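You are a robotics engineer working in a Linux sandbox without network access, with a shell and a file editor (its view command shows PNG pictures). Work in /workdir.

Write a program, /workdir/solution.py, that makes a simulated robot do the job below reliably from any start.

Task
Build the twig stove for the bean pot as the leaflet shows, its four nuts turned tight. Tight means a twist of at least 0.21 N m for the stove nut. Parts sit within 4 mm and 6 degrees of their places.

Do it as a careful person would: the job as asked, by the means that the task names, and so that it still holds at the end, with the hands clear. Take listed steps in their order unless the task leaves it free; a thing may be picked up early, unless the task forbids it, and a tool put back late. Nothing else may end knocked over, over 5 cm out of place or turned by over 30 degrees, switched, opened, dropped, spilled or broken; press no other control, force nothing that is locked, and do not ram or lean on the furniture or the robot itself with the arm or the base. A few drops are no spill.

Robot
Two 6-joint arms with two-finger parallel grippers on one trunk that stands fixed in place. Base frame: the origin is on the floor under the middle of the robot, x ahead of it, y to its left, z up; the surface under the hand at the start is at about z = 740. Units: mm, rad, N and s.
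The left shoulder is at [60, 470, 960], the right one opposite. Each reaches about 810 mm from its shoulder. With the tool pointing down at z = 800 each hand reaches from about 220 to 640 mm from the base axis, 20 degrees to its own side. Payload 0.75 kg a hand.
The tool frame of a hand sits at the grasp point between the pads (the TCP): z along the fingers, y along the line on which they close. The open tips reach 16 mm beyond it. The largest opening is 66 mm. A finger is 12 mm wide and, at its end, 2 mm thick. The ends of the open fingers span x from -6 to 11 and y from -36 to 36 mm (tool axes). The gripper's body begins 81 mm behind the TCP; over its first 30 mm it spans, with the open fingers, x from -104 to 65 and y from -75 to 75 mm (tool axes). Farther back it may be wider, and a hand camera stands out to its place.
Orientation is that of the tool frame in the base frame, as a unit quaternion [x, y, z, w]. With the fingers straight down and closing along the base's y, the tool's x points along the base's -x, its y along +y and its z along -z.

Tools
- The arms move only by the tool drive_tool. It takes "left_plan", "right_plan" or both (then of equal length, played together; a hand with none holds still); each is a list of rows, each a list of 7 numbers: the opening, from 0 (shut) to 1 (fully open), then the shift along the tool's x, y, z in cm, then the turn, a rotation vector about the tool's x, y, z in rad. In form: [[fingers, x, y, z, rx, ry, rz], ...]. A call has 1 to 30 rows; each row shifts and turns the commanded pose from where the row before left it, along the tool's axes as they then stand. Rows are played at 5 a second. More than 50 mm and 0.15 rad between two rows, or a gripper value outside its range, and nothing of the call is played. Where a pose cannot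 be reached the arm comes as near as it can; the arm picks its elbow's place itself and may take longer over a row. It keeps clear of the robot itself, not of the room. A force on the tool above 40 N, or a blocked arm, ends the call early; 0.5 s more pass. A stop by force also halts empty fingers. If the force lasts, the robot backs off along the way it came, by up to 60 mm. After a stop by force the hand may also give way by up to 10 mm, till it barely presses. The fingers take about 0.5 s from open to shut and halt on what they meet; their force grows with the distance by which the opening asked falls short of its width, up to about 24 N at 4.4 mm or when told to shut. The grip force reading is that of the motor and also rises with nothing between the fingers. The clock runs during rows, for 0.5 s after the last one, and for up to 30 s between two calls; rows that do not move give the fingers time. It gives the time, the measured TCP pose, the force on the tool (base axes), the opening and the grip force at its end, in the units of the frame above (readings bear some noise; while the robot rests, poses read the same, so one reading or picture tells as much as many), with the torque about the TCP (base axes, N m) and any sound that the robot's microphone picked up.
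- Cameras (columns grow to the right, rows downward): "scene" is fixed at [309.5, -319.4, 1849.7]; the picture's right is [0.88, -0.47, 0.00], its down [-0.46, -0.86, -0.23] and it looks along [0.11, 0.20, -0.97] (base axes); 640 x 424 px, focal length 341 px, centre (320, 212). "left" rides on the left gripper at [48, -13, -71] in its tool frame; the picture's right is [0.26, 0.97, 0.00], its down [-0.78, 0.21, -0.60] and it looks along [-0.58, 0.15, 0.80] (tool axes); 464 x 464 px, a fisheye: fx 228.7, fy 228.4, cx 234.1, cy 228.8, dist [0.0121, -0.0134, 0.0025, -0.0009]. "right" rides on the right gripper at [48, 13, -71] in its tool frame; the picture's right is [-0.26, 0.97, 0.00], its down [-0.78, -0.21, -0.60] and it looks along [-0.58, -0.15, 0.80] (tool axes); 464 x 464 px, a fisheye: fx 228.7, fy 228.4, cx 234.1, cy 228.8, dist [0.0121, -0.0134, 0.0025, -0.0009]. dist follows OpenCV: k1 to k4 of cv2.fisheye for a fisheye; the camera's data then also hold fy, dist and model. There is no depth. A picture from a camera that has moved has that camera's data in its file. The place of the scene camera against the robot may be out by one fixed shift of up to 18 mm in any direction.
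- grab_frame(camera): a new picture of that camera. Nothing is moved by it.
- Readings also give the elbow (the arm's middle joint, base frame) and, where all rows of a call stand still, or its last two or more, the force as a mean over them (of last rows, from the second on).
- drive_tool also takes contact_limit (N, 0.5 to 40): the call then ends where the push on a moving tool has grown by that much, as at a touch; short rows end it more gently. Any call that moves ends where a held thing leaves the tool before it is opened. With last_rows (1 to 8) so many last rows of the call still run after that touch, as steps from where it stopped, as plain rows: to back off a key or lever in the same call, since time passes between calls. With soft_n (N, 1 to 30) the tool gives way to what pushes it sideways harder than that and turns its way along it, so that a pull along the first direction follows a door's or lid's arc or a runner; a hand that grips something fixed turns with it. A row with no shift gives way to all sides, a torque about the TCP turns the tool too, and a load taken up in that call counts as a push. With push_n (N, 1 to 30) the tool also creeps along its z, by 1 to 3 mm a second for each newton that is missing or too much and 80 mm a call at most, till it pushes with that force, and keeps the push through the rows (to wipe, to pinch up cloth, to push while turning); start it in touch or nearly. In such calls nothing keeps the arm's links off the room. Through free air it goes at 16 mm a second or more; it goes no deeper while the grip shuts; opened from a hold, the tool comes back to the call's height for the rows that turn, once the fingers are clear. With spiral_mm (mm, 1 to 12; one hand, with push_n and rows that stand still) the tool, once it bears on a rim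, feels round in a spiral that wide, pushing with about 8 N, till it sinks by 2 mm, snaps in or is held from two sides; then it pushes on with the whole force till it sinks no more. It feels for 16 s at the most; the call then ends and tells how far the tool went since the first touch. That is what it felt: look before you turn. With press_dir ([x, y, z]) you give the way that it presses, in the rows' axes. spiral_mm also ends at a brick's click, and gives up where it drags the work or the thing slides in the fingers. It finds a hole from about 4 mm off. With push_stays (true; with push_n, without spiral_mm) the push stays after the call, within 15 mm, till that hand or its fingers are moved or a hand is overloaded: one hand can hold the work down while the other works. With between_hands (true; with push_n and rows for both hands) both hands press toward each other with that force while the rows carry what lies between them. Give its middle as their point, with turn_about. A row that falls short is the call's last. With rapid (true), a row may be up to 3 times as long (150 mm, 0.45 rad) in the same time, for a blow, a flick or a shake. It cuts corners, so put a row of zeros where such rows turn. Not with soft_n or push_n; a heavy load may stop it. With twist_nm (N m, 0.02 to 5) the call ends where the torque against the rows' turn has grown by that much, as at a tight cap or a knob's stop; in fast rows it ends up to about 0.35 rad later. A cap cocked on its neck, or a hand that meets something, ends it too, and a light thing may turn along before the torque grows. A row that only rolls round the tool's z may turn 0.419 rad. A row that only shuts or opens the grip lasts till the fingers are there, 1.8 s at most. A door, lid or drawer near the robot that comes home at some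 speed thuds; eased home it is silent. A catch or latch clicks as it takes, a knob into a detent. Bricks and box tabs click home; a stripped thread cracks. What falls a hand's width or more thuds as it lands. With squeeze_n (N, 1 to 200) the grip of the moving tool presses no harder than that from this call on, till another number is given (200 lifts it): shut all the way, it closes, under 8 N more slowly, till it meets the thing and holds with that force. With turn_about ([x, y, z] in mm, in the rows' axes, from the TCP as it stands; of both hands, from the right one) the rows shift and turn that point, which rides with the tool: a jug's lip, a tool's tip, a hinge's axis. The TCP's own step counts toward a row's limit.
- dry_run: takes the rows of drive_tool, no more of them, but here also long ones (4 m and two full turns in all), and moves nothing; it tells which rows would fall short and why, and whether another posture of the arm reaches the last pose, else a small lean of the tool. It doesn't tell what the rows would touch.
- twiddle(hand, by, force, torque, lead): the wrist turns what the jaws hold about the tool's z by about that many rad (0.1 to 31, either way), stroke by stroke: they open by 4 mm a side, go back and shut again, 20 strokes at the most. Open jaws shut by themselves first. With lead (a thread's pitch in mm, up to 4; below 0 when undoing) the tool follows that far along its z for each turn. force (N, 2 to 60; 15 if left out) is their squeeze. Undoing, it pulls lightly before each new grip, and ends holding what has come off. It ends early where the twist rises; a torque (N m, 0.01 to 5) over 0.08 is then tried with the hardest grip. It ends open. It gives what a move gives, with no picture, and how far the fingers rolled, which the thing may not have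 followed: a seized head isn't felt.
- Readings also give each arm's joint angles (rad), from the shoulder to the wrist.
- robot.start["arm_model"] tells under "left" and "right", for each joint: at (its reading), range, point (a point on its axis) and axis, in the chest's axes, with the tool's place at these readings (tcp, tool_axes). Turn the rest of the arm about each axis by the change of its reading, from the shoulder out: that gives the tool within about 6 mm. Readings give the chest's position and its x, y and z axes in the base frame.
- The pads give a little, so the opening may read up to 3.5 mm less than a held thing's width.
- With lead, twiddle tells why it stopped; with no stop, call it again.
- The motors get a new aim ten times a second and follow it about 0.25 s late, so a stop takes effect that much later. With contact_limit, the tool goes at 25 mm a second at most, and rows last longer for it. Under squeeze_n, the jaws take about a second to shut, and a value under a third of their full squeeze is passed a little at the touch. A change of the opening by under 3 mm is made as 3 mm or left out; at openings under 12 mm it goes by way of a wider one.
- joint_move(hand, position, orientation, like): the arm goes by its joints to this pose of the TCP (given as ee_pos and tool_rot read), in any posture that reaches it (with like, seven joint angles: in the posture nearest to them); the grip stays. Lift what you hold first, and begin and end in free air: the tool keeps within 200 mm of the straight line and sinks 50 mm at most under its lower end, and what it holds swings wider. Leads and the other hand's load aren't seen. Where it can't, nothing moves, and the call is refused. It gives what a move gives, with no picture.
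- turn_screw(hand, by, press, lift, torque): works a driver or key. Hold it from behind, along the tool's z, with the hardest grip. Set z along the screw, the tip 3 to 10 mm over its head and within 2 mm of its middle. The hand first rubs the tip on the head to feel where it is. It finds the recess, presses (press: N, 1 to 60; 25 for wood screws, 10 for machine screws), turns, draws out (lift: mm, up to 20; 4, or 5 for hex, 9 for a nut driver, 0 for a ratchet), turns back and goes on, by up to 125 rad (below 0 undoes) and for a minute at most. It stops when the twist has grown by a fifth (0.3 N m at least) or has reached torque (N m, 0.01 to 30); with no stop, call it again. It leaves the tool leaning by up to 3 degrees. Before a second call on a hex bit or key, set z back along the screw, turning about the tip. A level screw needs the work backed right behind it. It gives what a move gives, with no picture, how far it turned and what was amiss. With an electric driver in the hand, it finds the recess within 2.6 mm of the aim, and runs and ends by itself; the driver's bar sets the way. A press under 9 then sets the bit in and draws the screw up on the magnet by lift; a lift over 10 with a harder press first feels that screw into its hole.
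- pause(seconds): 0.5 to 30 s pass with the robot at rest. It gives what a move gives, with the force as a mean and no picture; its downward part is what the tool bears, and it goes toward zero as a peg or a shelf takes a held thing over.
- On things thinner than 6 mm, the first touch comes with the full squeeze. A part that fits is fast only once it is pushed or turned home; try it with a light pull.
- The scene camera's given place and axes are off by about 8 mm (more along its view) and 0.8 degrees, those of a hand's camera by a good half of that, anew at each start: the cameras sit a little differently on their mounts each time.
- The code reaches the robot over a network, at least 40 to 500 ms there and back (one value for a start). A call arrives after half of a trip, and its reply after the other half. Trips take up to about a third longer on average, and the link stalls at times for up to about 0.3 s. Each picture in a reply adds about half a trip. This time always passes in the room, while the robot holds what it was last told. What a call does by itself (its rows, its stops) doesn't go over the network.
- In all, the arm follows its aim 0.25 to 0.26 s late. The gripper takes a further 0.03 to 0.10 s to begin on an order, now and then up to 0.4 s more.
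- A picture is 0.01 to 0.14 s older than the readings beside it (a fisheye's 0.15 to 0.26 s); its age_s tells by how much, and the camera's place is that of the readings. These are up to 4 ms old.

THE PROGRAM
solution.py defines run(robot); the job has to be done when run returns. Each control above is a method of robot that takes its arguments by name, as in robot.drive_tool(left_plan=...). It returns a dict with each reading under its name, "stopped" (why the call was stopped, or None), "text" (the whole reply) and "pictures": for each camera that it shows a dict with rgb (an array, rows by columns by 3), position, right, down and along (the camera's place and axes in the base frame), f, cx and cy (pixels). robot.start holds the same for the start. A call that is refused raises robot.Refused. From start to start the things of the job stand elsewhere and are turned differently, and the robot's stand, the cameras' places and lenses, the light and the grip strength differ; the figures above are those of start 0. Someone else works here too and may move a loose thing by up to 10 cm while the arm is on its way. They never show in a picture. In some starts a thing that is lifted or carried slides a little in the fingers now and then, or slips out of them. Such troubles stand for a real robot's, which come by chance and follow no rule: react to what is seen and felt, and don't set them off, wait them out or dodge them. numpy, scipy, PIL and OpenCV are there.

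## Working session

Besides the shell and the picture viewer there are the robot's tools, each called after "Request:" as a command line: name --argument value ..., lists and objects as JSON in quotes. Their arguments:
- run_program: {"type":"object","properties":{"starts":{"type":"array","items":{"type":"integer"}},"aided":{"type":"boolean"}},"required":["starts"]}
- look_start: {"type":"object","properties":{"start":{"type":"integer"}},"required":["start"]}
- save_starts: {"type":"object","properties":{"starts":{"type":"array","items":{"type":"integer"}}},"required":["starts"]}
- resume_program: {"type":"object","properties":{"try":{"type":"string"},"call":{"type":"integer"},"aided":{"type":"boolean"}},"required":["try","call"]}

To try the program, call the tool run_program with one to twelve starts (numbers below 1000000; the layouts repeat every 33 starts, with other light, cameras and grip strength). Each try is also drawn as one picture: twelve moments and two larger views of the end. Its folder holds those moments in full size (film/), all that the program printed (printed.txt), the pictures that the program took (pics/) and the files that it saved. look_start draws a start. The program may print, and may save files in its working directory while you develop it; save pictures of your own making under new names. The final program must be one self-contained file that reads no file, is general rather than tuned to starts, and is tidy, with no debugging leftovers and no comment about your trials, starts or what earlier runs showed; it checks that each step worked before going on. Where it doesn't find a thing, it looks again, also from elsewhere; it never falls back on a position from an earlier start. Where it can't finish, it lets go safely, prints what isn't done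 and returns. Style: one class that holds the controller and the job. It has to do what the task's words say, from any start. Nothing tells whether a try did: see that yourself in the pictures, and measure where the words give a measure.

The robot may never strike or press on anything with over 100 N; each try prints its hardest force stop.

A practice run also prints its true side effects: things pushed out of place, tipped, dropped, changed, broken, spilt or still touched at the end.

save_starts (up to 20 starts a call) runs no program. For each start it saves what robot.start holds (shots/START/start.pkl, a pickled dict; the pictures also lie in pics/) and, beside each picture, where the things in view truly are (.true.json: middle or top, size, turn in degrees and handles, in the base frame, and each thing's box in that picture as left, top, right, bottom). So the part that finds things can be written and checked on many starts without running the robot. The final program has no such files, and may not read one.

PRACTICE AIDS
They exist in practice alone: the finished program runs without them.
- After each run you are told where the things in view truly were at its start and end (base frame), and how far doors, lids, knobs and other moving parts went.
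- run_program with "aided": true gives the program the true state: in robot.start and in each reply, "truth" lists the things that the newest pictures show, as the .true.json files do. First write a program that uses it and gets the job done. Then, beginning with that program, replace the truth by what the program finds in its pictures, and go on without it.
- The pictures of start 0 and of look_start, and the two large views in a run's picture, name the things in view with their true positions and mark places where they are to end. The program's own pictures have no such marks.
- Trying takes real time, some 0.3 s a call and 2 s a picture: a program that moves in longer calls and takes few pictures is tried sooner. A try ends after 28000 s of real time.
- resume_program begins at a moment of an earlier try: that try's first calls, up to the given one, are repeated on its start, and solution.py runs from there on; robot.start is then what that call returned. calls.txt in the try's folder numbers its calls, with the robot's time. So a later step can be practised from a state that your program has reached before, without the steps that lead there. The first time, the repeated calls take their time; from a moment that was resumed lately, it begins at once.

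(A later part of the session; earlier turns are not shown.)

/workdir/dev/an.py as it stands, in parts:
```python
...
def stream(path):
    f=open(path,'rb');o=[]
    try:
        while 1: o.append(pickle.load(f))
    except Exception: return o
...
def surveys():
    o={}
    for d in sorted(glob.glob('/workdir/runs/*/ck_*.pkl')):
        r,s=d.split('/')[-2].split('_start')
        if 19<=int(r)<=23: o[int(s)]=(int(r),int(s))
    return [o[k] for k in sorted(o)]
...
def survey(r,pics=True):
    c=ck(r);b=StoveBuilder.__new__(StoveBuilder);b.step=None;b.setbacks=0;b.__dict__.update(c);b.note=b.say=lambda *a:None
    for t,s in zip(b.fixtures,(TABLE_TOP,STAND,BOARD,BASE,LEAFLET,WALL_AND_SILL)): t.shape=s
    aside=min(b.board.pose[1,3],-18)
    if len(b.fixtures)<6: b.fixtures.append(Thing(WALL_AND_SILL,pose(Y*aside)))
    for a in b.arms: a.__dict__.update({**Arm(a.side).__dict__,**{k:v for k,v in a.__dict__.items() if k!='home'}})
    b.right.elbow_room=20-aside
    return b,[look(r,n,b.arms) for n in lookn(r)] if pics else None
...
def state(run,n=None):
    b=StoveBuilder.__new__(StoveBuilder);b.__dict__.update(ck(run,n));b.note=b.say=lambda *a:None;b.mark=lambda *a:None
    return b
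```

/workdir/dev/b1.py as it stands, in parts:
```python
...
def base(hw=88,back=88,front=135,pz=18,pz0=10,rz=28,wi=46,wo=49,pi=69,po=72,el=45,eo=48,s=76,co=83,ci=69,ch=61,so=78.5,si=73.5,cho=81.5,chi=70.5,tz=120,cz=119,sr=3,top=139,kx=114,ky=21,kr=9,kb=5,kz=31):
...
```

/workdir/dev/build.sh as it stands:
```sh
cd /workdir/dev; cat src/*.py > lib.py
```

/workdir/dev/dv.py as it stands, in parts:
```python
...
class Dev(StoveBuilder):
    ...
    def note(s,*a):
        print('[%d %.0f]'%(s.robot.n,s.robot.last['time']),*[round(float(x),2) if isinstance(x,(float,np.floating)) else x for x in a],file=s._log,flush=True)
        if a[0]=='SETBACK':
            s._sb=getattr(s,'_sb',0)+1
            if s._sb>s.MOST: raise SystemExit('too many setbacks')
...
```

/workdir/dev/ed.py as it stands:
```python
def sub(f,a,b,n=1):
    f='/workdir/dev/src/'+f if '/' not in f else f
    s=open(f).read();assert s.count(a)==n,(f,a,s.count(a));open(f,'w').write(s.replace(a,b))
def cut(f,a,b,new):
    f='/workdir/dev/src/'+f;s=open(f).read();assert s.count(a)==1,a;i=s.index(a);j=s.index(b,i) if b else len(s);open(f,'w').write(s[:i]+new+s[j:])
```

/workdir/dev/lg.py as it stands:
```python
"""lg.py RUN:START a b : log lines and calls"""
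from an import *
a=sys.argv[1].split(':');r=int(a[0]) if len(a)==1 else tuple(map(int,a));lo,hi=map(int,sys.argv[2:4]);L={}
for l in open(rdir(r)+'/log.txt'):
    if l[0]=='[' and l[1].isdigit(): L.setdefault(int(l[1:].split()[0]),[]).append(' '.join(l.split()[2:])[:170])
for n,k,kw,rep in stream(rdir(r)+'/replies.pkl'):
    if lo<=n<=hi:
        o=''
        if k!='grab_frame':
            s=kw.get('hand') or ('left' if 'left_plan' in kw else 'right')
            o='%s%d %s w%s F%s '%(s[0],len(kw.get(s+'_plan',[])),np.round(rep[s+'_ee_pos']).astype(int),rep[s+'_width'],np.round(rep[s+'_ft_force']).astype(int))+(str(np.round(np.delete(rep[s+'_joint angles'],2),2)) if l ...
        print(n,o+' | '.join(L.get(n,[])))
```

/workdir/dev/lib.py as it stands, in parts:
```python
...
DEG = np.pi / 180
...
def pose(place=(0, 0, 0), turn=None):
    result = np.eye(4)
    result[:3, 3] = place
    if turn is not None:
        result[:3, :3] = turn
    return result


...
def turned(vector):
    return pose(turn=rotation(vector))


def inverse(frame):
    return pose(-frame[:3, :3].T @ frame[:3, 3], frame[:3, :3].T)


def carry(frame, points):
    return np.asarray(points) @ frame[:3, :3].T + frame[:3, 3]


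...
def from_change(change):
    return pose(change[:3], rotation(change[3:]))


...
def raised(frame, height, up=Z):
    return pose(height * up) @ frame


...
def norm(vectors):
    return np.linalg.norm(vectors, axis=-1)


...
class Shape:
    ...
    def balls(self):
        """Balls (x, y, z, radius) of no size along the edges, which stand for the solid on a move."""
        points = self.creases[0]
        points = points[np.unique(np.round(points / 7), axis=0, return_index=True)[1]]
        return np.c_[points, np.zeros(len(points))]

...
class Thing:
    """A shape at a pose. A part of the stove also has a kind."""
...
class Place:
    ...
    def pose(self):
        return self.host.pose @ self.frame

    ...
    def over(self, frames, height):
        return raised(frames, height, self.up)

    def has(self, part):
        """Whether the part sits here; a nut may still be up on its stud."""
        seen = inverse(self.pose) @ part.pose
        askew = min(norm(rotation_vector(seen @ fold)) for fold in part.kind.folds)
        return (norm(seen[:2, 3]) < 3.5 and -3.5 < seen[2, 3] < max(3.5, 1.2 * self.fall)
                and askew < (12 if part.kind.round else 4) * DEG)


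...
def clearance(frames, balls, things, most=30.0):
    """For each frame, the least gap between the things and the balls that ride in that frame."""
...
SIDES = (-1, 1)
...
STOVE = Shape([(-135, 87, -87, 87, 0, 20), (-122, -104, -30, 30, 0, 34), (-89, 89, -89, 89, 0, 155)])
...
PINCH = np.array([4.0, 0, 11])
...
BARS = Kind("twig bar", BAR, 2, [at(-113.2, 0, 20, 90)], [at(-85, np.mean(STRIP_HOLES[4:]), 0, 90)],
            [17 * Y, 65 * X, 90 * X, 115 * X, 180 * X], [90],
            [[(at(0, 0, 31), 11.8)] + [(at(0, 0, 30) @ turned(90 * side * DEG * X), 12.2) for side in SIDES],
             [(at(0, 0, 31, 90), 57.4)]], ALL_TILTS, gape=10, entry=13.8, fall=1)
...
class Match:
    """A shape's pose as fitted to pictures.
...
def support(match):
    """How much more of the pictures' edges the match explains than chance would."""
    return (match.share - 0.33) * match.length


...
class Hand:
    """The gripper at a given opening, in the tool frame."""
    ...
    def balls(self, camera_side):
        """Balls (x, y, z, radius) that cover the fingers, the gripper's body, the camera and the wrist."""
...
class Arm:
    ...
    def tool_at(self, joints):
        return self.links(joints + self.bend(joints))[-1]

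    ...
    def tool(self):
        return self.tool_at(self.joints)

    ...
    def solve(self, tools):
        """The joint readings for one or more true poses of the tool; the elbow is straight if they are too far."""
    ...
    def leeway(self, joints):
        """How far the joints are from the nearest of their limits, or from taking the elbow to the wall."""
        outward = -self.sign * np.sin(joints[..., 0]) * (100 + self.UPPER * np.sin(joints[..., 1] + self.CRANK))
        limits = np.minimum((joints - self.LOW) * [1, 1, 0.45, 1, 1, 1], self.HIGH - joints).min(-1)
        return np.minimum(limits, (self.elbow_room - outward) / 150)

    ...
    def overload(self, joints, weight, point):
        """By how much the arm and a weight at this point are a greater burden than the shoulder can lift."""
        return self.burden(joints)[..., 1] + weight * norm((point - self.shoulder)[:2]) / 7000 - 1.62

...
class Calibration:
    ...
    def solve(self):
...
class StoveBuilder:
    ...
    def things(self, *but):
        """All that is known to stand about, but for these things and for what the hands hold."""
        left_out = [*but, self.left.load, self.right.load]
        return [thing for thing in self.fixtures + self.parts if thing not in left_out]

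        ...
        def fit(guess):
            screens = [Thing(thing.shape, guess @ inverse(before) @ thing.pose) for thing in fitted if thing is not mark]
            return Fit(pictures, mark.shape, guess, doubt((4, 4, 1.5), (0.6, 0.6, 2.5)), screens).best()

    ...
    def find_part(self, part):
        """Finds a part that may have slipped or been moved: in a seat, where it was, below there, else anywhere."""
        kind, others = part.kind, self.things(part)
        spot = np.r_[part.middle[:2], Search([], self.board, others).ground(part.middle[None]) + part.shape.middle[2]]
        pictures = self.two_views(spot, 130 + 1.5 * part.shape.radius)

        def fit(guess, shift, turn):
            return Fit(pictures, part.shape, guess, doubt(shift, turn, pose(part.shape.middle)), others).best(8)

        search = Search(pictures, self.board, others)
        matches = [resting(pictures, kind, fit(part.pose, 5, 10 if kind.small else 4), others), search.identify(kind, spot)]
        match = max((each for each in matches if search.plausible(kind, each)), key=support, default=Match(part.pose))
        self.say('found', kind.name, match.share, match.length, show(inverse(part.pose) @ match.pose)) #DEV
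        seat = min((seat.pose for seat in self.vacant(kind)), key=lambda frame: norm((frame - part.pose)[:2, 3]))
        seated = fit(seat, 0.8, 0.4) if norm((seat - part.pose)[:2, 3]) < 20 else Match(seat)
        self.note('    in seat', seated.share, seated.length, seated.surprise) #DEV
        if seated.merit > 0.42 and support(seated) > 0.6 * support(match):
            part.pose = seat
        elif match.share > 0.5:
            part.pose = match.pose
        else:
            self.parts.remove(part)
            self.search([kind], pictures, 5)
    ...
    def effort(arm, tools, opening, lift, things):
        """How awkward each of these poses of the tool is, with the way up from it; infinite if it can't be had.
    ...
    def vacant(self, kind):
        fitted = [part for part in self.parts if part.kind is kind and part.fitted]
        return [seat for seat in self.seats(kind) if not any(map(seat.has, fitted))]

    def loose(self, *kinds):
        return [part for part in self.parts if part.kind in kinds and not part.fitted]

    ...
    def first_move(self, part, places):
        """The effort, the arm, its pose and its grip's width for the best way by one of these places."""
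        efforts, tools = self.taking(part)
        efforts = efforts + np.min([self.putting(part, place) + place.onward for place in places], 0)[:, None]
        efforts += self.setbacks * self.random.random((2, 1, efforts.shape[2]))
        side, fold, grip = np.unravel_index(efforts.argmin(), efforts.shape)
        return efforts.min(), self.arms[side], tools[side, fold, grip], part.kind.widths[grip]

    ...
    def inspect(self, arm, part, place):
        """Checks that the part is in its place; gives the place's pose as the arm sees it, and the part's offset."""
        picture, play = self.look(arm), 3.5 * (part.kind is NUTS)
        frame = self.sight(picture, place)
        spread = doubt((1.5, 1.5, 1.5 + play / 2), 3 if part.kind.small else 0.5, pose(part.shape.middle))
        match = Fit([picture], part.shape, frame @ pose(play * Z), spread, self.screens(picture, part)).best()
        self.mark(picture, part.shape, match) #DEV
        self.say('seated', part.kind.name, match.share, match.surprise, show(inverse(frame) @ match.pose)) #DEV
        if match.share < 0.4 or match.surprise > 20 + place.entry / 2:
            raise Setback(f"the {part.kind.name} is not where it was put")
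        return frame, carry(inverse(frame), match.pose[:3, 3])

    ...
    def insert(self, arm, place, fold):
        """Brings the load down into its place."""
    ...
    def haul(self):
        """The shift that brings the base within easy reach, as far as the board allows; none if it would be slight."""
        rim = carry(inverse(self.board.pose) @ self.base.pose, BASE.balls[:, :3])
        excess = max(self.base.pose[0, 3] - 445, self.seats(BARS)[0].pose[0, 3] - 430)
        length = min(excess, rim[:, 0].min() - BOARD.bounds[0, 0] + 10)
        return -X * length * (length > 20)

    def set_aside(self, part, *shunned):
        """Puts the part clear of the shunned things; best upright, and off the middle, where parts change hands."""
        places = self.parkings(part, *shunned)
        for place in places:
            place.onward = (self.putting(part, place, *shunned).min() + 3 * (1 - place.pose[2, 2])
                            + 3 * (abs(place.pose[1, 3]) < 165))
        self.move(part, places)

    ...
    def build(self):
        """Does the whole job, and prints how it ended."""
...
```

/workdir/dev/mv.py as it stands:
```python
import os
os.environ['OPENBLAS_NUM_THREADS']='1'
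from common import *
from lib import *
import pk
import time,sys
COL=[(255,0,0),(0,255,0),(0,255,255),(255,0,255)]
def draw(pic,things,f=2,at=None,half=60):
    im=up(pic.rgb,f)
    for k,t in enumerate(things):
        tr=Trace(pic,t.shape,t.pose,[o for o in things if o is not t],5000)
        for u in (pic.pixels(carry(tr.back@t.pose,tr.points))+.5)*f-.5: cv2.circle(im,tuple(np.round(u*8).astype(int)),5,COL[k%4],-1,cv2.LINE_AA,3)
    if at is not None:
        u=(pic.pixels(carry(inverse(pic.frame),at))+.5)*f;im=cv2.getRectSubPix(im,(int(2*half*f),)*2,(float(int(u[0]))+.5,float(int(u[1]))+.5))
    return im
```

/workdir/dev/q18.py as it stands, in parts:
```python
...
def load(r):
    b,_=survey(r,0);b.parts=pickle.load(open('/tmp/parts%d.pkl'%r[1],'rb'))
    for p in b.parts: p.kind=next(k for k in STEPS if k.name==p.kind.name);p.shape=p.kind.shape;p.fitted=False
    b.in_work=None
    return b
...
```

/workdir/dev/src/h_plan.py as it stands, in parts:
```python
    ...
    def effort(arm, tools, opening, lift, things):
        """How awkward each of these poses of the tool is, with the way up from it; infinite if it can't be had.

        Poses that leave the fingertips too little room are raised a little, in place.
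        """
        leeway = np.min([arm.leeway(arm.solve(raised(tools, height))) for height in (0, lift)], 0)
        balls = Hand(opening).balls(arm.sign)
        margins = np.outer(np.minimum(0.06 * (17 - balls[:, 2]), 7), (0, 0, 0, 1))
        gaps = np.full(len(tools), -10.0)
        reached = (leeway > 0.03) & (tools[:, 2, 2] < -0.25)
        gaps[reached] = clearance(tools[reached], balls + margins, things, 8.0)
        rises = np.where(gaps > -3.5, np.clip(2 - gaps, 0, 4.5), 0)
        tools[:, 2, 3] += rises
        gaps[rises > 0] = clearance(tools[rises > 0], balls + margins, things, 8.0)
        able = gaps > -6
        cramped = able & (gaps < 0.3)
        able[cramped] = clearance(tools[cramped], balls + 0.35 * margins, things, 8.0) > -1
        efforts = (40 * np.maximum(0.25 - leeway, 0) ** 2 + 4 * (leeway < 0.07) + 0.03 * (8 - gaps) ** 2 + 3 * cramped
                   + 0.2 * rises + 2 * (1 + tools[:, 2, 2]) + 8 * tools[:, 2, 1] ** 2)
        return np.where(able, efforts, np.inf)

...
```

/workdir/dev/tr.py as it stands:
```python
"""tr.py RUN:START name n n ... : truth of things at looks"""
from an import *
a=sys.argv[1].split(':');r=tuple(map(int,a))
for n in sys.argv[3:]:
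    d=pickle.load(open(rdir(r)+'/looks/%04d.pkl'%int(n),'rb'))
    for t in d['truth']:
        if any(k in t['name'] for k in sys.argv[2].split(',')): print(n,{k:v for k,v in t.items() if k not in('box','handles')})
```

```bash
cd /workdir/dev; nproc; free -g | head -2; cat > /tmp/e.py <<'E'
from ed import sub, cut
cut('h_find.py','        seat = min((seat.pose for seat','        elif match.share > 0.5','''        seat = min(self.vacant(kind), key=lambda place: norm((place.pose - part.pose)[:2, 3]))
        seated = fit(seat.pose, 1, 0.5) if norm((seat.pose - part.pose)[:2, 3]) < 20 else Match(seat.pose)
        self.note('    in seat', seated.share, seated.length, seated.surprise) #DEV
        if seat.bears_out(seated) and support(seated) > 0.6 * support(match):
            part.pose = seat.pose
''')
sub('b_shape.py','''    def has(self, part):''','''    def bears_out(self, match):
        """Whether a match begun here shows a part that is here; one that has gone deep in can't be far off."""
        return match.share > 0.42 and match.surprise < 20 + self.entry / 2

    def has(self, part):''')
sub('i_handle.py','if match.share < 0.4 or match.surprise > 20 + place.entry / 2:','if not place.bears_out(match):')
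E
python - < /tmp/e.py; sh build.sh; cat > stub_full.py <<'E'
import sys,time
sys.path.insert(0,'/workdir/dev')
from dv import *
import lib
lib.print=lambda *a:None
Dev.MOST=12
def run(robot):
    try: Dev(robot).build()
    except SystemExit as x: print(x)
E
cp stub_full.py ../solution.py; cat > /tmp/e.py <<'E'
from an import *
b=state((49,34),46);part=b.loose(BARS)[0]
way=b.haul();stove=Thing(STOVE,pose(way)@b.base.pose);sweep=[Thing(STOVE,stove.pose@turned(Z*side*norm(way)/600)) for side in SIDES]
def move(part,places):
    c,a,t,w=b.first_move(part,places);print(c,a.side,w,np.arccos(-t[2,2])/DEG,a.leeway(a.solve(t)))
    for d in ([0]*6,[-.8,-.2,1.5,0,.04,0],[0,0,0,0,.025,0]):
        grip=inverse(part.pose)@t;hold=pose(PINCH)@from_change(np.array(d))@inverse(grip@pose(PINCH))
        E=[(b.effort(a,p.over(p.pose,p.fall)@part.kind.folds@inverse(hold),min(w+10,66),p.entry+10-p.fall,b.things(part)).min(),p.onward,p.pose[2,2]) for p in places]
        print(np.array(sorted(E,key=lambda e:e[0]+e[1])[:2]).ravel())
b.move=move;b.set_aside(part,*sweep)
E
python - < /tmp/e.py; df -h /workdir | tail -1
```

```text
2
               total        used        free      shared  buff/cache   available
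Mem:               3           0           2           0           0           3
3.7364105443155857 right 57.4 36.17580985076475 0.2405193260599045
[1.64 0.   1.    inf 7.51 0.  ]
[ inf 0.   1.    inf 7.51 0.  ]
[6.29 0.   1.    inf 7.51 0.  ]
/dev/vda        252G  4.6G   77G   6% /
```

```bash
cd /workdir/dev; cat > /tmp/e.py <<'E'
from an import *
b=state((49,34),46);part=b.loose(BARS)[0]
way=b.haul();stove=Thing(STOVE,pose(way)@b.base.pose);sweep=[Thing(STOVE,stove.pose@turned(Z*side*norm(way)/600)) for side in SIDES]
def move(part,places):
    c,a,t,w=b.first_move(part,places);p=[p for p in places if p.pose[2,2]>.9][0];print(p.pose[:3,3],p.entry)
    for d in ([0]*6,[-.8,-.2,1.5,0,.04,0],[0,0,0,0,.025,0]):
        grip=inverse(part.pose)@t;hold=pose(PINCH)@from_change(np.array(d))@inverse(grip@pose(PINCH))
        T=p.over(p.pose,p.fall)@part.kind.folds@inverse(hold)
        print(a.solve(T),a.leeway(a.solve(T)),a.leeway(a.solve(raised(T,28))),T[:,2,2],clearance(T,Hand(66).balls(1),b.things(part)))
b.move=move;b.set_aside(part,*sweep)
E
python - < /tmp/e.py
```

```text
[ 358.17 -362.83  752.48] 18
[[ 0.59  0.23  2.69 -2.44  0.55  2.87]
 [ 0.26  0.67  1.7   0.07  1.52 -2.98]] [ 0.08 -0.03] [ 0.11 -0.02] [-0.76 -0.77] [7.45 0.64]
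[[ 0.61  0.25  2.72 -2.48  0.63  2.93]
 [ 0.26  0.7   1.66  0.08  1.56 -2.98]] [ 0.02 -0.03] [ 0.08 -0.03] [-0.74 -0.74] [ 8.02 -0.67]
[[ 0.6   0.24  2.71 -2.47  0.6   2.91]
 [ 0.26  0.69  1.68  0.07  1.54 -2.98]] [ 0.04 -0.03] [ 0.1  -0.02] [-0.75 -0.75] [7.45 0.75]
```

```bash
cd /workdir/dev; cat > /tmp/e.py <<'E'
from ed import sub, cut
sub('h_plan.py','reached = (leeway > 0.03)','reached = (leeway > -0.01)')
cut('h_plan.py','        efforts = (40 * np','        return np.where(able','''        efforts = (40 * np.maximum(0.25 - leeway, 0) ** 2 + (10 - 100 * leeway) * (leeway < 0.07)
                   + 0.03 * (8 - gaps) ** 2 + 3 * cramped + 0.2 * rises + 2 * (1 + tools[:, 2, 2]) + 8 * tools[:, 2, 1] ** 2)
''')
E
python - < /tmp/e.py; sh build.sh
```

```text
(no output)
```

Request:
run_program --starts '[34,35,37,42,44,61]' --aided true

```text
start 34: the program ran to its end; ended at 1952 s after 924 calls; force stops 0; side effects: none; picture: runs/050_start34/film.png
truly, at the start (base frame, mm): stove base middle [469.0, -8.0, 821.0], turned -90.0 degrees; ash pan middle [527.0, 157.0, 763.0], turned -90.0 degrees; fire grate middle [402.0, 157.0, 766.0], turned -90.0 degrees; fire brick middle [512.0, -138.0, 795.0], turned 0.0 degrees; fire brick middle [512.0, -186.0, 795.0], turned 0.0 degrees; fire brick middle [512.0, -234.0, 795.0], turned 0.0 degrees; stove wall middle [507.0, -401.0, 801.0], turned 0.0 degrees; stove wall middle [507.0, -361.0, 801.0], turned 0.0 degrees; stove wall middle [507.0, -321.0, 801.0], turned 0.0 degrees; stove front middle [507.0, -281.0, 801.0], turned 0.0 degrees; stove top middle [492.0, 320.0, 771.0], turned -90.0 degrees; pot rest middle [260.0, 81.0, 762.0], turned -30.0 degrees; pot rest middle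 [291.0, -196.0, 774.0], turned -132.0 degrees; pot rest middle [414.0, -273.0, 774.0], turned -104.0 degrees; pot rest middle [413.0, -333.0, 774.0], turned 106.0 degrees; twig bar middle [273.0, -108.0, 758.0], turned 4.0 degrees
truly, at the end (base frame, mm): stove base middle [429.0, -16.0, 821.0], turned -91.0 degrees; ash pan middle [453.0, -17.0, 783.0], turned -90.0 degrees; fire grate middle [453.0, -18.0, 801.0], turned 91.0 degrees; fire brick middle [510.0, -17.0, 815.0], turned 89.0 degrees; fire brick middle [451.0, -74.0, 815.0], turned 179.0 degrees; stove wall middle [452.0, -91.0, 821.0], turned 179.0 degrees; stove wall middle [527.0, -17.0, 821.0], turned 89.0 degrees; stove front middle [377.0, -16.0, 821.0], turned -91.0 degrees; stove top middle [453.0, -16.0, 881.0], turned -91.0 degrees; pot rest middle [454.0, 46.0, 884.0], turned -14.0 degrees; pot rest middle [514.0, -17.0, 884.0], turned 87.0 degrees; pot rest middle [452.0, -77.0, 884.0], turned -30.0 degrees; pot rest middle [392.0, -15.0, 884.0], turned 137.0 degrees; twig bar middle [339.0, -15.0, 790.0], turned 89.0 degrees; stove nut middle [528.0, 58.0, 882.0], turned 11.0 degrees; stove nut middle [376.0, -90.0, 882.0], turned 12.0 degrees

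start 35: the program ran to its end; ended at 2834 s after 1279 calls; force stops 2, the hardest at 40 N; side effects: none; picture: runs/050_start35/film.png
truly, at the start (base frame, mm): stove base middle [519.0, -8.0, 821.0], turned -90.0 degrees; ash pan middle [577.0, 157.0, 763.0], turned -90.0 degrees; fire grate middle [452.0, 157.0, 766.0], turned -90.0 degrees; fire brick middle [562.0, -138.0, 795.0], turned 0.0 degrees; fire brick middle [562.0, -186.0, 795.0], turned 0.0 degrees; fire brick middle [562.0, -234.0, 795.0], turned 0.0 degrees; stove wall middle [557.0, -401.0, 801.0], turned 0.0 degrees; stove wall middle [557.0, -361.0, 801.0], turned 0.0 degrees; stove wall middle [557.0, -321.0, 801.0], turned 0.0 degrees; stove front middle [557.0, -281.0, 801.0], turned 0.0 degrees; stove top middle [542.0, 320.0, 771.0], turned -90.0 degrees; pot rest middle [360.0, -48.0, 774.0], turned 103.0 degrees; pot rest middle [314.0, -29.0, 762.0], turned 118.0 degrees; pot rest middle [596.0, -466.0, 749.0], turned 0.0 degrees; pot rest middle [364.0, -344.0, 774.0], turned 6.0 degrees; twig bar middle [326.0, -386.0, 764.0], turned -170.0 degrees
truly, at the end (base frame, mm): stove base middle [429.0, -30.0, 821.0], turned -91.0 degrees; ash pan middle [453.0, -30.0, 783.0], turned -91.0 degrees; fire grate middle [453.0, -31.0, 801.0], turned -91.0 degrees; fire brick middle [452.0, -90.0, 815.0], turned -1.0 degrees; fire brick middle [511.0, -32.0, 815.0], turned 89.0 degrees; stove wall middle [451.0, -105.0, 821.0], turned 179.0 degrees; stove wall middle [527.0, -31.0, 821.0], turned 89.0 degrees; stove front middle [377.0, -29.0, 821.0], turned 89.0 degrees; stove top middle [454.0, -30.0, 881.0], turned -91.0 degrees; pot rest middle [453.0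, -90.0, 884.0], turned 51.0 degrees; pot rest middle [515.0, -31.0, 884.0], turned -174.0 degrees; pot rest middle [454.0, 31.0, 884.0], turned -120.0 degrees; pot rest middle [393.0, -28.0, 884.0], turned 168.0 degrees; twig bar middle [339.0, -28.0, 790.0], turned -91.0 degrees; stove nut middle [528.0, 44.0, 882.0], turned -73.0 degrees; stove nut middle [378.0, 46.0, 882.0], turned 135.0 degrees

start 37: the program ran to its end; ended at 2696 s after 1042 calls; force stops 0; side effects: none; picture: runs/050_start37/film.png
truly, at the start (base frame, mm): stove base middle [419.0, -108.0, 821.0], turned -90.0 degrees; ash pan middle [477.0, 57.0, 763.0], turned -90.0 degrees; fire grate middle [352.0, 57.0, 766.0], turned -90.0 degrees; fire brick middle [462.0, -238.0, 795.0], turned 0.0 degrees; fire brick middle [462.0, -286.0, 795.0], turned 0.0 degrees; fire brick middle [462.0, -334.0, 795.0], turned 0.0 degrees; stove wall middle [457.0, -501.0, 801.0], turned 0.0 degrees; stove wall middle [457.0, -461.0, 801.0], turned 0.0 degrees; stove wall middle [457.0, -421.0, 801.0], turned 0.0 degrees; stove front middle [457.0, -381.0, 801.0], turned 0.0 degrees; stove top middle [442.0, 220.0, 771.0], turned -90.0 degrees; pot rest middle [329.0, -506.0, 774.0], turned 131.0 degrees; pot rest middle [387.0, -296.0, 774.0], turned 177.0 degrees; pot rest middle [347.0, -366.0, 774.0], turned -167.0 degrees; pot rest middle [208.0, -193.0, 762.0], turned -162.0 degrees; twig bar middle [253.0, -233.0, 770.0], turned -63.0 degrees
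truly, at the end (base frame, mm): stove base middle [419.0, -108.0, 821.0], turned -90.0 degrees; ash pan middle [443.0, -106.0, 783.0], turned 0.0 degrees; fire grate middle [444.0, -106.0, 801.0], turned -90.0 degrees; fire brick middle [443.0, -49.0, 815.0], turned -179.0 degrees; fire brick middle [502.0, -107.0, 815.0], turned -90.0 degrees; fire brick middle [443.0, -167.0, 815.0], turned 0.0 degrees; stove wall middle [444.0, -183.0, 821.0], turned -180.0 degrees; stove wall middle [444.0, -32.0, 821.0], turned -180.0 degrees; stove wall middle [423.0, -366.0, 772.0], turned 0.0 degrees; stove front middle [456.0, -424.0, 801.0], turned 0.0 degrees; stove top middle [442.0, 220.0, 771.0], turned -90.0 degrees; pot rest middle [330.0, -506.0, 774.0], turned 131.0 degrees; pot rest middle [387.0, -296.0, 774.0], turned 177.0 degrees; pot rest middle [347.0, -365.0, 774.0], turned -167.0 degrees; pot rest middle [208.0, -193.0, 762.0], turned -162.0 degrees; twig bar middle [253.0, -233.0, 770.0], turned -63.0 degrees

start 42: the program ran to its end; ended at 799 s after 422 calls; force stops 1, the hardest at 40 N; side effects: none; picture: runs/050_start42/film.png
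truly, at the start (base frame, mm): stove base middle [519.0, -108.0, 821.0], turned -90.0 degrees; ash pan middle [564.0, 39.0, 763.0], turned -4.0 degrees; fire grate middle [452.0, 57.0, 766.0], turned -90.0 degrees; fire brick middle [562.0, -238.0, 795.0], turned 0.0 degrees; fire brick middle [562.0, -286.0, 795.0], turned 0.0 degrees; fire brick middle [562.0, -334.0, 795.0], turned 0.0 degrees; stove wall middle [557.0, -501.0, 801.0], turned 0.0 degrees; stove wall middle [557.0, -461.0, 801.0], turned 0.0 degrees; stove wall middle [557.0, -421.0, 801.0], turned 0.0 degrees; stove front middle [557.0, -381.0, 801.0], turned 0.0 degrees; stove top middle [542.0, 220.0, 771.0], turned -90.0 degrees; pot rest middle [465.0, -271.0, 774.0], turned 17.0 degrees; pot rest middle [326.0, -343.0, 774.0], turned 45.0 degrees; pot rest middle [447.0, -418.0, 774.0], turned -20.0 degrees; pot rest middle [323.0, -452.0, 774.0], turned 15.0 degrees; twig bar middle [360.0, -321.0, 770.0], turned 91.0 degrees
truly, at the end (base frame, mm): stove base middle [428.0, -115.0, 821.0], turned -94.0 degrees; ash pan middle [450.0, -118.0, 783.0], turned -93.0 degrees; fire grate middle [451.0, -117.0, 801.0], turned -93.0 degrees; fire brick middle [447.0, -175.0, 815.0], turned -3.0 degrees; fire brick middle [509.0, -120.0, 815.0], turned 86.0 degrees; fire brick middle [456.0, -58.0, 815.0], turned 177.0 degrees; stove wall middle [447.0, -191.0, 821.0], turned 176.0 degrees; stove wall middle [455.0, -42.0, 821.0], turned -4.0 degrees; stove wall middle [525.0, -120.0, 821.0], turned 86.0 degrees; stove front middle [377.0, -112.0, 821.0], turned 87.0 degrees; stove top middle [450.0, -115.0, 881.0], turned -93.0 degrees; pot rest middle [464.0, -271.0, 774.0], turned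 17.0 degrees; pot rest middle [325.0, -343.0, 774.0], turned 45.0 degrees; pot rest middle [446.0, -418.0, 774.0], turned -20.0 degrees; pot rest middle [322.0, -452.0, 774.0], turned 15.0 degrees; twig bar middle [359.0, -321.0, 770.0], turned 91.0 degrees

start 44: the program ran to its end; ended at 1712 s after 847 calls; force stops 0; side effects: none; picture: runs/050_start44/film.png
truly, at the start (base frame, mm): stove base middle [418.0, 6.0, 821.0], turned -91.0 degrees; ash pan middle [478.0, 170.0, 763.0], turned -91.0 degrees; fire grate middle [359.0, 163.0, 766.0], turned 88.0 degrees; fire brick middle [461.0, -125.0, 795.0], turned -1.0 degrees; fire brick middle [460.0, -173.0, 795.0], turned -1.0 degrees; fire brick middle [460.0, -221.0, 795.0], turned -1.0 degrees; stove wall middle [453.0, -387.0, 801.0], turned -1.0 degrees; stove wall middle [453.0, -347.0, 801.0], turned -1.0 degrees; stove wall middle [454.0, -307.0, 801.0], turned -1.0 degrees; stove front middle [454.0, -267.0, 801.0], turned -1.0 degrees; stove top middle [445.0, 334.0, 771.0], turned -91.0 degrees; pot rest middle [232.0, 11.0, 774.0], turned 125.0 degrees; pot rest middle [245.0, -451.0, 762.0], turned 6.0 degrees; pot rest middle [263.0, -65.0, 774.0], turned 174.0 degrees; pot rest middle [400.0, -456.0, 749.0], turned 179.0 degrees; twig bar middle [323.0, -426.0, 755.0], turned 159.0 degrees
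truly, at the end (base frame, mm): stove base middle [418.0, 6.0, 821.0], turned -91.0 degrees; ash pan middle [442.0, 6.0, 783.0], turned -1.0 degrees; fire grate middle [442.0, 7.0, 801.0], turned 89.0 degrees; fire brick middle [440.0, -54.0, 815.0], turned 179.0 degrees; fire brick middle [501.0, 4.0, 815.0], turned 90.0 degrees; stove wall middle [443.0, 82.0, 821.0], turned 179.0 degrees; stove wall middle [440.0, -69.0, 821.0], turned -1.0 degrees; stove front middle [366.0, 7.0, 821.0], turned 90.0 degrees; stove top middle [442.0, 6.0, 881.0], turned 0.0 degrees; pot rest middle [443.0, 67.0, 884.0], turned -174.0 degrees; pot rest middle [442.0, -55.0, 884.0], turned -85.0 degrees; pot rest middle [381.0, 6.0, 884.0], turned 154.0 degrees; pot rest middle [503.0, 6.0, 884.0], turned 5.0 degrees; twig bar middle [329.0, 7.0, 790.0], turned 88.0 degrees; stove nut middle [516.0, -70.0, 882.0], turned 176.0 degrees; stove nut middle [368.0, 82.0, 882.0], turned 101.0 degrees

start 61: the program ran to its end; ended at 892 s after 408 calls; force stops 6, the hardest at 40 N; side effects: none; picture: runs/050_start61/film.png
truly, at the start (base frame, mm): stove base middle [558.0, 21.0, 821.0], turned -92.0 degrees; ash pan middle [621.0, 184.0, 763.0], turned -92.0 degrees; fire grate middle [496.0, 187.0, 766.0], turned -92.0 degrees; fire brick middle [598.0, -111.0, 795.0], turned -2.0 degrees; fire brick middle [596.0, -159.0, 795.0], turned -2.0 degrees; fire brick middle [595.0, -207.0, 795.0], turned -2.0 degrees; stove wall middle [585.0, -373.0, 801.0], turned -2.0 degrees; stove wall middle [586.0, -333.0, 801.0], turned -2.0 degrees; stove wall middle [587.0, -293.0, 801.0], turned -2.0 degrees; stove front middle [589.0, -253.0, 801.0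], turned -2.0 degrees; stove top middle [591.0, 348.0, 771.0], turned -92.0 degrees; pot rest middle [516.0, -137.0, 774.0], turned -151.0 degrees; pot rest middle [396.0, -2.0, 774.0], turned -82.0 degrees; pot rest middle [666.0, -121.0, 774.0], turned 162.0 degrees; pot rest middle [471.0, -320.0, 774.0], turned 63.0 degrees; twig bar middle [521.0, -402.0, 770.0], turned -11.0 degrees
truly, at the end (base frame, mm): stove base middle [479.0, 38.0, 821.0], turned -99.0 degrees; ash pan middle [500.0, 33.0, 783.0], turned -99.0 degrees; fire grate middle [499.0, 32.0, 801.0], turned 81.0 degrees; fire brick middle [394.0, -199.0, 795.0], turned 89.0 degrees; fire brick middle [493.0, -24.0, 815.0], turned -9.0 degrees; fire brick middle [511.0, 94.0, 815.0], turned -9.0 degrees; stove wall middle [584.0, -372.0, 801.0], turned -2.0 degrees; stove wall middle [585.0, -332.0, 801.0], turned -2.0 degrees; stove wall middle [586.0, -292.0, 801.0], turned -2.0 degrees; stove front middle [588.0, -253.0, 801.0], turned -2.0 degrees; stove top middle [590.0, 348.0, 771.0], turned -92.0 degrees; pot rest middle [515.0, -137.0, 774.0], turned -151.0 degrees; pot rest middle [429.0, -211.0, 777.0], turned 61.0 degrees; pot rest middle [665.0, -121.0, 774.0], turned 162.0 degrees; pot rest middle [470.0, -320.0, 774.0], turned 63.0 degrees; twig bar middle [520.0, -401.0, 770.0], turned -11.0 degrees
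```

```bash
cd /workdir/dev; cat sm.py; python sm.py 50 | sed 's/ \[[^]]*\]@/@/g' | cut -c1-420
```

```text
"""sm.py RUN... : compact summary of runs"""
import sys,glob,re
for run in sys.argv[1:]:
  a=run.split(':')
  for d in sorted(glob.glob('/workdir/runs/%03d_start%s'%(int(a[0]),a[1] if len(a)>1 else '*'))):
    o=[]
    for l in open(d+'/log.txt'):
        m=re.match(r'\[(\d+) (\d+)\] (.*)',l)
        if not m: continue
        n,t,s=m.groups();w=s.split()
        if w[0]=='SETBACK': o.append('\n   !![%s] %s;'%(n,' '.join(w[1:])[:95]))
        elif w[0]=='*':
            if w[1]=='move': o.append('%s%s%.0f%s'%(w[3][0].upper() if w[3]!='bar' else 'Y',w[5][0],min(99,float(w[4])),'' if w[6]=='1' else '~'))
            elif w[1]=='inserted':
                if w[4]!='0': o.append('(x%d@%s)'%(int(w[4])+1,n))
            elif w[1]=='seated':
                if float(w[4])<.5 or float(w[5])>10: o.append('(s%s/%s@%s)'%(w[4],w[5],n))
            elif w[1]=='stroke': o.append('t%s'%w[4])
            elif w[1]=='search':
                if w[2]!='0' or w[3]!='[]': o.append('{search%s %s}'%(w[2],s.split('[')[1].split(']')[0].replace("'",'')))
            else: o.append('{%s@%s}'%(re.sub(r' +',' ',' '.join(w[1:])),n))
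    print(d.split('/')[-1],t+'s',' '.join(o))
050_start34 1947s {calibrated 38@37} Yr8~ {draw [-54.56 -0. -0. ] 1.1 right@57} {base 0.64 7201.66@78} Pl1 Gl0 
   !![111] stopped in row 7 (left hand): the held thing left the tool; the commanded pose is now the measu; {found fire grate 0.66 3845.02@119} Gl1 Br0 Br1 Br2 
   !![215] a straight move would leave the arm's reach; {base 0.56 5660.39@224} Bl0 Wr2 (x4@321) Wr4 Wr5~ Fr0 Tl1 Nl0 (s0.68/17.42@456) t29 Nl0 
   !![493] stopped in row 6 (left hand): the held thing left the tool; the commanded pose is now the measu; {found stove nut 0.64 316.0@501} Nl1 t29 Nl0 t10 Nl3 t12 
   !![735] the nut does not get tight; {base 0.61 2594.67@742} {found stove nut 0.0 0.0@746} t10 Rr0 (s0.76/25.07@796) Rr0 Rl0 Rr1 (x3@892) Yr4
050_start35 2834s {calibrated 38@38} Rr0~ Rr0~ Nl4~ {draw [-95.89 -0. -0. ] 1.31 right@113} {base 0.58 7063.88@138} 
   !![138] the base is still too far off; {draw [-26. -0. -0.] 0.84 right@141} {base 0.61 7356.74@162} Pl1 Gl1 
   !![188] the fire grate has moved; {found fire grate 0.62 3692.04@196} Gl2 Br1 (x4@263) Br1 Br2 Wr2 
   !![322] the stove wall can't be put down as it is held; Wr3 
   !![346] the stove wall is not where it was; {base 0.53 4887.83@354} {found stove wall 0.68 721.23@359} Wl2 
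   !![398] stopped in row 9 (left hand): the force on the tool passed its limit at 40 N (the readings are ; {base 0.64 4984.69@407} 
   !![469] the stove wall does not go into its place; {base 0.65 4807.8@477} 
   !![491] the stove is not where it was; {base 0.58 4967.14@500} 
   !![552] the stove wall does not go into its place; {base 0.64 4976.59@561} (x2@595) (s0.65/25.18@598) Wl2 Wr2 Wr4 Fr0 Tl1 (x2@746) Nl0 (s0.82/18.17@773) t29 Nl1 t8 Nl1 t29 Nl3 t12 Rr0 Rr0 Rr1 Rr7~ Rr2 Yr1 
   !![1152] the twig bar has moved; {found twig bar 0.6 722.0@1159} Yr10~ 
   !![1164] stopped in row 7 (right hand): the force on the tool passed its limit at 40 N (the readings are; {found twig bar 0.6 746.0@1171} Yr12~ Yr9~ Yr10~ Yl99~ 
   !![1234] no hand can take the twig bar to its place; {found twig bar 0.49 598.0@1241} Yr2 
   !![1243] the twig bar has moved; {found twig bar 0.55 694.0@1250} Yr5~
050_start37 2693s {calibrated 37@38} {search0 pot rest} {search1 pot rest} {search2 } Pl4~ 
   !![69] stopped in row 1 (left hand): the held thing left the tool; the commanded pose is now the measu; {found ash pan 0.48 1994.67@78} {search0 ash pan} {search1 ash pan} {search2 ash pan} {search3 ash pan} {search4 ash pan} {search5 } Pr1 Gr0 Br0 Br0 Br0 Wr2 
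   !![305] stopped in row 8 (right hand): the held thing left the tool; the commanded pose is now the meas; {found stove wall 0.29 1647.7@313} Wr2 
   !![320] the fingers did not get the stove wall; {found stove wall 0.0 0.0@328} {search0 stove wall} {search1 stove wall} {search2 stove wall} {search3 stove wall} {search4 stove wall} {search5 stove wall} Wr2 (x2@437) Wr2 {search0 stove wall} {search1 } Wr2 
   !![484] the fingers did not get the stove wall; {found stove wall 0.14 840.4@492} Wr2 
   !![494] the stove wall is not where it was; {found stove wall 0.35 862.22@501} {search0 stove wall} {search1 stove wall} {search2 stove wall} {search3 stove wall} {search4 stove wall} {search5 stove wall} {search0 stove wall} {search1 stove wall} {search2 stove wall} {search3 stove wall} {search4 } Wl99~ 
   !![628] no hand can take the stove wall to its place; {found stove wall 0.0 0.0@636} {search0 stove wall} {search1 stove wall} {search2 stove wall} {search3 stove wall} {search4 } Wl99~ 
   !![689] no hand can take the stove wall to its place; {found stove wall 0.36 887.65@697} {search0 stove wall} {search1 stove wall} {search2 stove wall} {search3 stove wall} {search4 stove wall} {search5 stove wall} {search0 stove wall} {search1 stove wall} {search2 stove wall} {search3 stove wall} {search4 stove wall} 
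   !![835] no stove wall was found; {search0 stove wall} {search1 stove wall} {search2 stove wall} {search3 stove wall} {search4 stove wall} 
   !![897] no stove wall was found; {search0 stove wall} {search1 } Wr4 
   !![917] the stove wall can't be put down as it is held; (x2@945) Wr2 
   !![1012] the stove wall does not go into its place; (x2@1038)
050_start42 799s {calibrated 36@37} Nl5~ Nr5~ {draw [-95.66 -0. -0. ] 0.05 right@81} {base 0.61 7019.16@106} Pl5~ Pr1 Gr4 Br0 Br0 Br0 Wr2 Wr2 (s0.58/35.83@309) Wr2 Fr0 Tl3 
   !![370] stopped in row 5 (left hand): the force on the tool passed its limit at 40 N (the readings are ; 
   !![372] stopped in row 7 (left hand): the held thing left the tool; the commanded pose is now the measu; {base 0.2 2679.24@382} 
   !![382] the stove was not found again; {base 0.19 2413.12@391} 
   !![391] the stove was not found again; {base 0.19 3335.38@400} 
   !![400] the stove was not found again; {base 0.2 3573.84@407} 
   !![407] the stove was not found again; {base 0.21 3121.57@414} 
   !![414] the stove was not found again; {base 0.21 2797.79@421} 
   !![421] the stove was not found again;
050_start44 1707s {calibrated 37@38} Rr6~ 
   !![40] the pot rest is not where it was; {base 0.56 7364.74@48} {found pot rest 0.51 286.0@53} Rr6~ 
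   !![55] the pot rest has moved; {base 0.58 7185.99@63} {found pot rest 0.48 300.0@68} Rl7~ 
   !![71] the pot rest is not where it was; {base 0.61 7295.31@79} {found pot rest 0.0 0.0@84} {search0 pot rest} {search1 pot rest} {search2 } Pl1 Gl0 Br0 Br1 Br3~ Bl0 Wr2 Wr4 (x3@318) Wr5~ Wl2 (s0.79/18.11@379) Fr0 Tl0 Nl0 t29 Nl1 t29 Nl1 t10 Nr1 t10 Rr0 Rl0 Rr0 Rr7~ Rr3 Yr3
050_start61 892s {calibrated 37@38} {search0 pot rest} {search1 } Nl5~ 
   !![52] the stove nut is not where it was; {found stove nut 0.33 332.0@59} Rr0~ Nl6~ {draw [-95.69 -0. -0. ] 1.57 left@106} {base 0.61 7817.54@129} 
   !![129] the base is still too far off; {draw [-30.9 -0. -0. ] 0.83 left@132} {base 0.62 7232.64@151} Pl1 Gl0 Br1 Br4~ Bl1 (s0.71/20.9@276) Br9~ 
   !![283] stopped in row 8 (right hand): the held thing left the tool; the commanded pose is now the meas; {base 0.61 5944.25@293} {found fire brick 0.63 803.24@297} Br9~ 
   !![304] stopped in row 10 (right hand): the held thing left the tool; the commanded pose is now the mea; {base 0.55 5375.79@313} {found fire brick 0.76 788.6@318} Br6~ 
   !![339] stopped in row 12 (right hand): the force on the tool passed its limit at 40 N (the readings ar; 
   !![343] stopped in row 4 (right hand): the force on the tool passed its limit at 40 N (the readings are; {base 0.55 5735.49@351} Br9~ 
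   !![383] stopped in row 19 (right hand): the force on the tool passed its limit at 40 N (the readings ar; 
   !![387] stopped in row 5 (right hand): the force on the tool passed its limit at 40 N (the readings are; 
   !![389] stopped in row 6 (right hand): the force on the tool passed its limit at 40 N (the readings are; 
   !![393] stopped in row 5 (right hand): the force on the tool passed its limit at 40 N (the readings are;
```

```bash
cd /workdir/dev; cat > l.sh <<'E'
python lg.py "$@" | grep -v "settle\|lower" | sed 's/wide [^|]*| //g; s/TEXT[^|]*| //' | cut -c1-${W:-190}
E
python lg.py 50:42 356 383 j | sed 's/wide [^|]*| //g; s/TEXT[^|]*| //' | cut -c1-200; python tr.py 50:42 top,base 365 382 | cut -c1-150
```

```text
356 r9 [ 380 -108  914] w13.4 F[ 1  1 -4] [ 0.86  0.5   1.33 -0.04  1.32 -0.57]
357 drift 0.72 1848.07 0.12 [ 0.5 -0.8 -0.1 -0. -0. -0. ] | * seated stove front 0.62 2.72 [-0.5 -0.3 1. -0.6 0.4 -0.2] | CHECKPOINT fitted stove front | * move stove top 3.19 left 1
358 r17 [ 351 -457  964] w13.4 F[7 1 1] [ 0.07 -0.15  2.07 -0.03  1.25  0.14]
359 l20 [501 232 807] w21.3 F[-3  1  3] [0.24 0.66 1.65 0.94 0.89 1.2 ]
360 again stove top 0.7 1916.75 0.51 [ 1.4 -0.1 0.9 -0.5 -0.2 0.3]
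361 l5 [502 231 800] w21.3 F[-4  1  3] [0.24 0.68 1.65 0.97 0.88 1.17]settle [2.19 0.15 0.7 ]
362 l7 [506 232 783] w21.3 F[-3  1  3] [0.24 0.72 1.64 1.   0.85 1.12]settle [-1.26 -0.47 -1.99]
363 l1 [506 232 782] w21.3 F[1 0 4] [0.24 0.72 1.65 1.01 0.84 1.12]settle [-1.38 -0.23 -0.42]
364 l1 [504 230 783] w4.8 F[2 0 7] [0.24 0.72 1.64 1.01 0.85 1.11]gripped 4.8 3.3
365 l8 [501 231 797] w3.6 F[ 12  -2 -14] [0.24 0.68 1.65 0.97 0.87 1.17]
366 hold 3.6 0.76 2150 2.8 [-3.7 0.3 0.5 -1.9 6. 0.9] | put 1.59
367 l22 [ 413 -113  922] w3.6 F[  9 -10  -4] [0.92 1.03 0.46 0.39 1.17 2.42]CHECKPOINT hover | joints [-0.92 1.03 0.46 -0.39 1.17 -2.42]
368 hold 3.6 0.81 2145 0.87 [-3.7 0.4 0.5 -2. 6.1 1. ] | drift 0.0 0.0 0.0 [0. 0. 0. 0. 0. 0.] | drift 0.7 1276.42 2.28 [-1.6 -0.6 0.6 0.3 0.3 0.2]
369 l1 [ 413 -113  932] w3.6 F[ 2 -2 -4] [0.92 1.06 0.37 0.38 1.24 2.44]settle [-0.63 2.18 -9.91]
370 l5 [ 412 -107  902] w3.6 F[-3  4 -5] [0.92 1.08 0.42 0.39 1.22 2.43]SETBACK stopped in row 5 (left hand): the force on the tool passed its limit at 40 N (the readings are from after the stop); the
371 l3 [ 412 -107  895] w3.4 F[ 13 -18   0] [0.92 1.08 0.45 0.4  1.2  2.43]TEXT stops so far: 1, the hardest at 40 N
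372 l9 [406 -94 919] w0.0 F[0 0 0] [0.91 1.05 0.41 0.38 1.32 2.42]SETBACK stopped in row 7 (left hand): the held thing left the tool; the commanded pose is now the measured one
373 l3 [406 -94 919] w0.0 F[0 1 0] [0.91 1.05 0.41 0.38 1.32 2.42]TEXT stops so far: 1, the hardest at 40 N
374 l1 [405 -94 909] w14.0 F[-8 10 -2] [0.91 1.07 0.39 0.38 1.33 2.43]TEXT stops so far: 1, the hardest at 40 N
375 l9 [399 -86 928] w14.0 F[  9 -11  -1] [0.91 1.03 0.41 0.38 1.38 2.45]TEXT stops so far: 1, the hardest at 40 N
376 l0 [399 -86 958] w14.0 F[ 12 -14   2] [0.91 0.98 0.41 0.37 1.38 2.45]TEXT stops so far: 1, the hardest at 40 N
377 l12 [426 -36 993] w65.8 F[ 14 -16   4] [0.83 0.74 0.76 0.39 1.25 1.49]TEXT stops so far: 1, the hardest at 40 N
378 drift 0.66 2054.22 0.23 [-1.2 -0.8 -0.1 -0. 0.1 0. ]
379 l16 [358 452 963] w65.8 F[8 0 2] [ 0.04 -0.14  2.06  0.02  1.22  0.05]TEXT stops so far: 1, the hardest at 40 N
380 r30 [ 456 -179 1001] w65.8 F[-8 -5 -3] [ 0.56  0.39  1.24  0.17  1.4  -2.64]TEXT stops so far: 1, the hardest at 40 N
381 r4 [ 455 -157 1001] w65.8 F[-8 -6 -2] [ 0.6   0.43  1.18  0.19  1.41 -2.84]TEXT stops so far: 1, the hardest at 40 N
382 drift 0.63 1143.63 1.73 [ 1.9 1.8 -1.3 0.2 0.1 -0. ] | * base 0.2 2679.24 [-19.2 -79. -2. -0.2 0.1 14.6] | SETBACK the stove was not found again
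383 r3 [ 453 -157  996] w65.8 F[5 3 4] [ 0.6   0.43  1.2   0.19  1.4  -2.84]TEXT stops so far: 1, the hardest at 40 NTraceback (most recent call last):
  File "/workdir/dev/tr.py", line 5, in <module>
    d=pickle.load(open(rdir(r)+'/looks/%04d.pkl'%int(n),'rb'))
                  ~~~~^^^^^^^^^^^^^^^^^^^^^^^^^^^^^^^^^^^^^^^
FileNotFoundError: [Errno 2] No such file or directory: '/workdir/runs/050_start42/looks/0365.pkl'
```

```bash
cd /workdir/dev; cat > q25.py <<'E'
"""top placements"""
from an import *
for d in sorted(sum((glob.glob('/workdir/runs/%03d_*'%int(a)) for a in sys.argv[1:]),[])):
    r=tuple(map(int,d.split('/')[-1].split('_start')));on=False;n0=None
    for l in open(d+'/log.txt'):
        if l[0]!='[' or not l[1].isdigit(): continue
        n=int(l[1:].split()[0])
        if 'move stove top' in l: on=True
        if on and 'hover' in l: n0=n
        if n0 and ('inserted' in l or 'SETBACK' in l): break
    if not n0: continue
    b=state(r,n0);k=int(b.right.load is not None);a=b.arms[k]
    print(r,b.base.pose[:2,3].round(),'over %.2f'%a.overload(a.target,7,a.load.middle),'tilt %.0f'%(np.arccos(-a.tool[2,2])/DEG),'target',a.target,a.joints-a.target)
    M=[(m,x[k]) for m,x in stream(d+'/moves.pkl') if n0<=m<=n][:12]
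    print('   sh ',' '.join('%.3f/%+.3f'%(x[1][1],x[0][1]-x[1][1]) for m,x in M))
    print('   z  ',' '.join('%.0f'%carry(a.tool_at(x[1]),a.hold[:3,3])[2] for m,x in M))
E
python q25.py 47 48 49 50; python - <<'E'
from an import *
o=[]
for r in surveys():
    b,_=survey(r,0);b.parts=[];p=(pose(b.haul())@b.base.pose)[:2,3];o.append('%d:(%d,%d)r%d'%(r[1],*p,norm(p-[60,470])))
print(' '.join(o))
E
```

```text
(49, 43) [ 323. -106.] over 0.18 tilt 24 target [-1.18  0.7   1.01  0.28  1.11  2.26] [-0.   -0.    0.   -0.    0.    0.01]
   sh  0.699/-0.019 0.705/-0.024 0.705/-0.023 0.706/-0.022 0.706/-0.021 0.707/-0.018 0.708/-0.016 0.712/-0.018 0.716/-0.019 0.722/-0.021 0.724/-0.020 0.725/-0.018
   z   908 902 901 898 894 893 891 886 883 876 874 873
(49, 51) [421. -55.] over 0.17 tilt 24 target [-0.98  0.67  1.11 -0.19  0.98 -2.47] [-0.    0.   -0.02 -0.    0.01 -0.01]
   sh  0.668/-0.026 0.671/-0.024 0.671/-0.026 0.671/-0.024 0.672/-0.024 0.686/-0.027 0.685/-0.026 0.687/-0.025 0.691/-0.024 0.693/-0.022 0.700/-0.025 0.700/-0.039
   z   903 897 891 896 897 891 889 885 883 880 876 871
(50, 34) [460.  -9.] over 0.15 tilt 24 target [-0.88  0.66  1.1  -0.22  1.04 -2.33] [-0.   -0.01 -0.   -0.    0.01 -0.01]
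   sh  0.649/-0.017 0.649/-0.070 0.666/-0.015 0.673/-0.017 0.675/-0.018 0.678/-0.017 0.685/-0.021 0.689/-0.021 0.689/-0.045 0.689/-0.030
   z   910 894 898 895 891 889 884 882 877 873
(50, 35) [455. -34.] over 0.19 tilt 22 target [-0.88  0.72  0.97 -0.22  1.15 -2.33] [-0.   -0.    0.    0.   -0.   -0.01]
   sh  0.718/-0.021 0.722/-0.020 0.723/-0.019 0.723/-0.035 0.722/-0.025 0.722/-0.016 0.723/-0.016 0.724/-0.016 0.723/-0.014 0.727/-0.037 0.727/-0.072 0.727/-0.068
   z   907 902 901 898 895 895 893 891 889 883 893 899
(50, 42) [ 453. -116.] over 0.40 tilt 34 target [-0.92  1.    0.5  -0.4   1.16 -2.39] [-0.01  0.03 -0.05  0.01  0.01 -0.03]
   sh  1.034/-0.058 1.063/-0.067 1.078/-0.111
   z   900 909 878
(50, 44) [443.   4.] over 0.09 tilt 17 target [-0.89  0.62  1.14 -0.13  1.12 -2.33] [-0.   -0.   -0.   -0.    0.   -0.01]
   sh  0.614/-0.018 0.615/-0.016 0.617/-0.016 0.620/-0.017 0.621/-0.015 0.625/-0.016 0.627/-0.015 0.629/-0.015 0.633/-0.015 0.638/-0.014 0.640/-0.013
   z   908 902 900 897 894 891 888 885 882 878 875
33:(445,-64)r658 34:(445,0)r607 35:(449,-12)r619 36:(444,-58)r653 37:(446,-111)r698 38:(445,-56)r652 39:(441,-101)r687 40:(445,-6)r612 41:(443,-11)r615 42:(448,-106)r694 43:(316,-97)r622 44:(441,3)r602 45:(437,-54)r646 46:(445,-55)r651 47:(443,-7)r612 48:(445,-8)r614 49:(445,-64)r658 50:(445,-22)r625 51:(421,-55)r637 52:(443,-64)r657 53:(445,-17)r621 54:(445,-51)r648 55:(445,-166)r744 56:(445,-57)r652 57:(444,-93)r682 58:(445,-58)r653 59:(445,-10)r615 60:(444,-55)r651 61:(481,18)r617 62:(450,-12)r620 63:(437,-54)r645 64:(445,-54)r650 65:(441,-11)r614
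```

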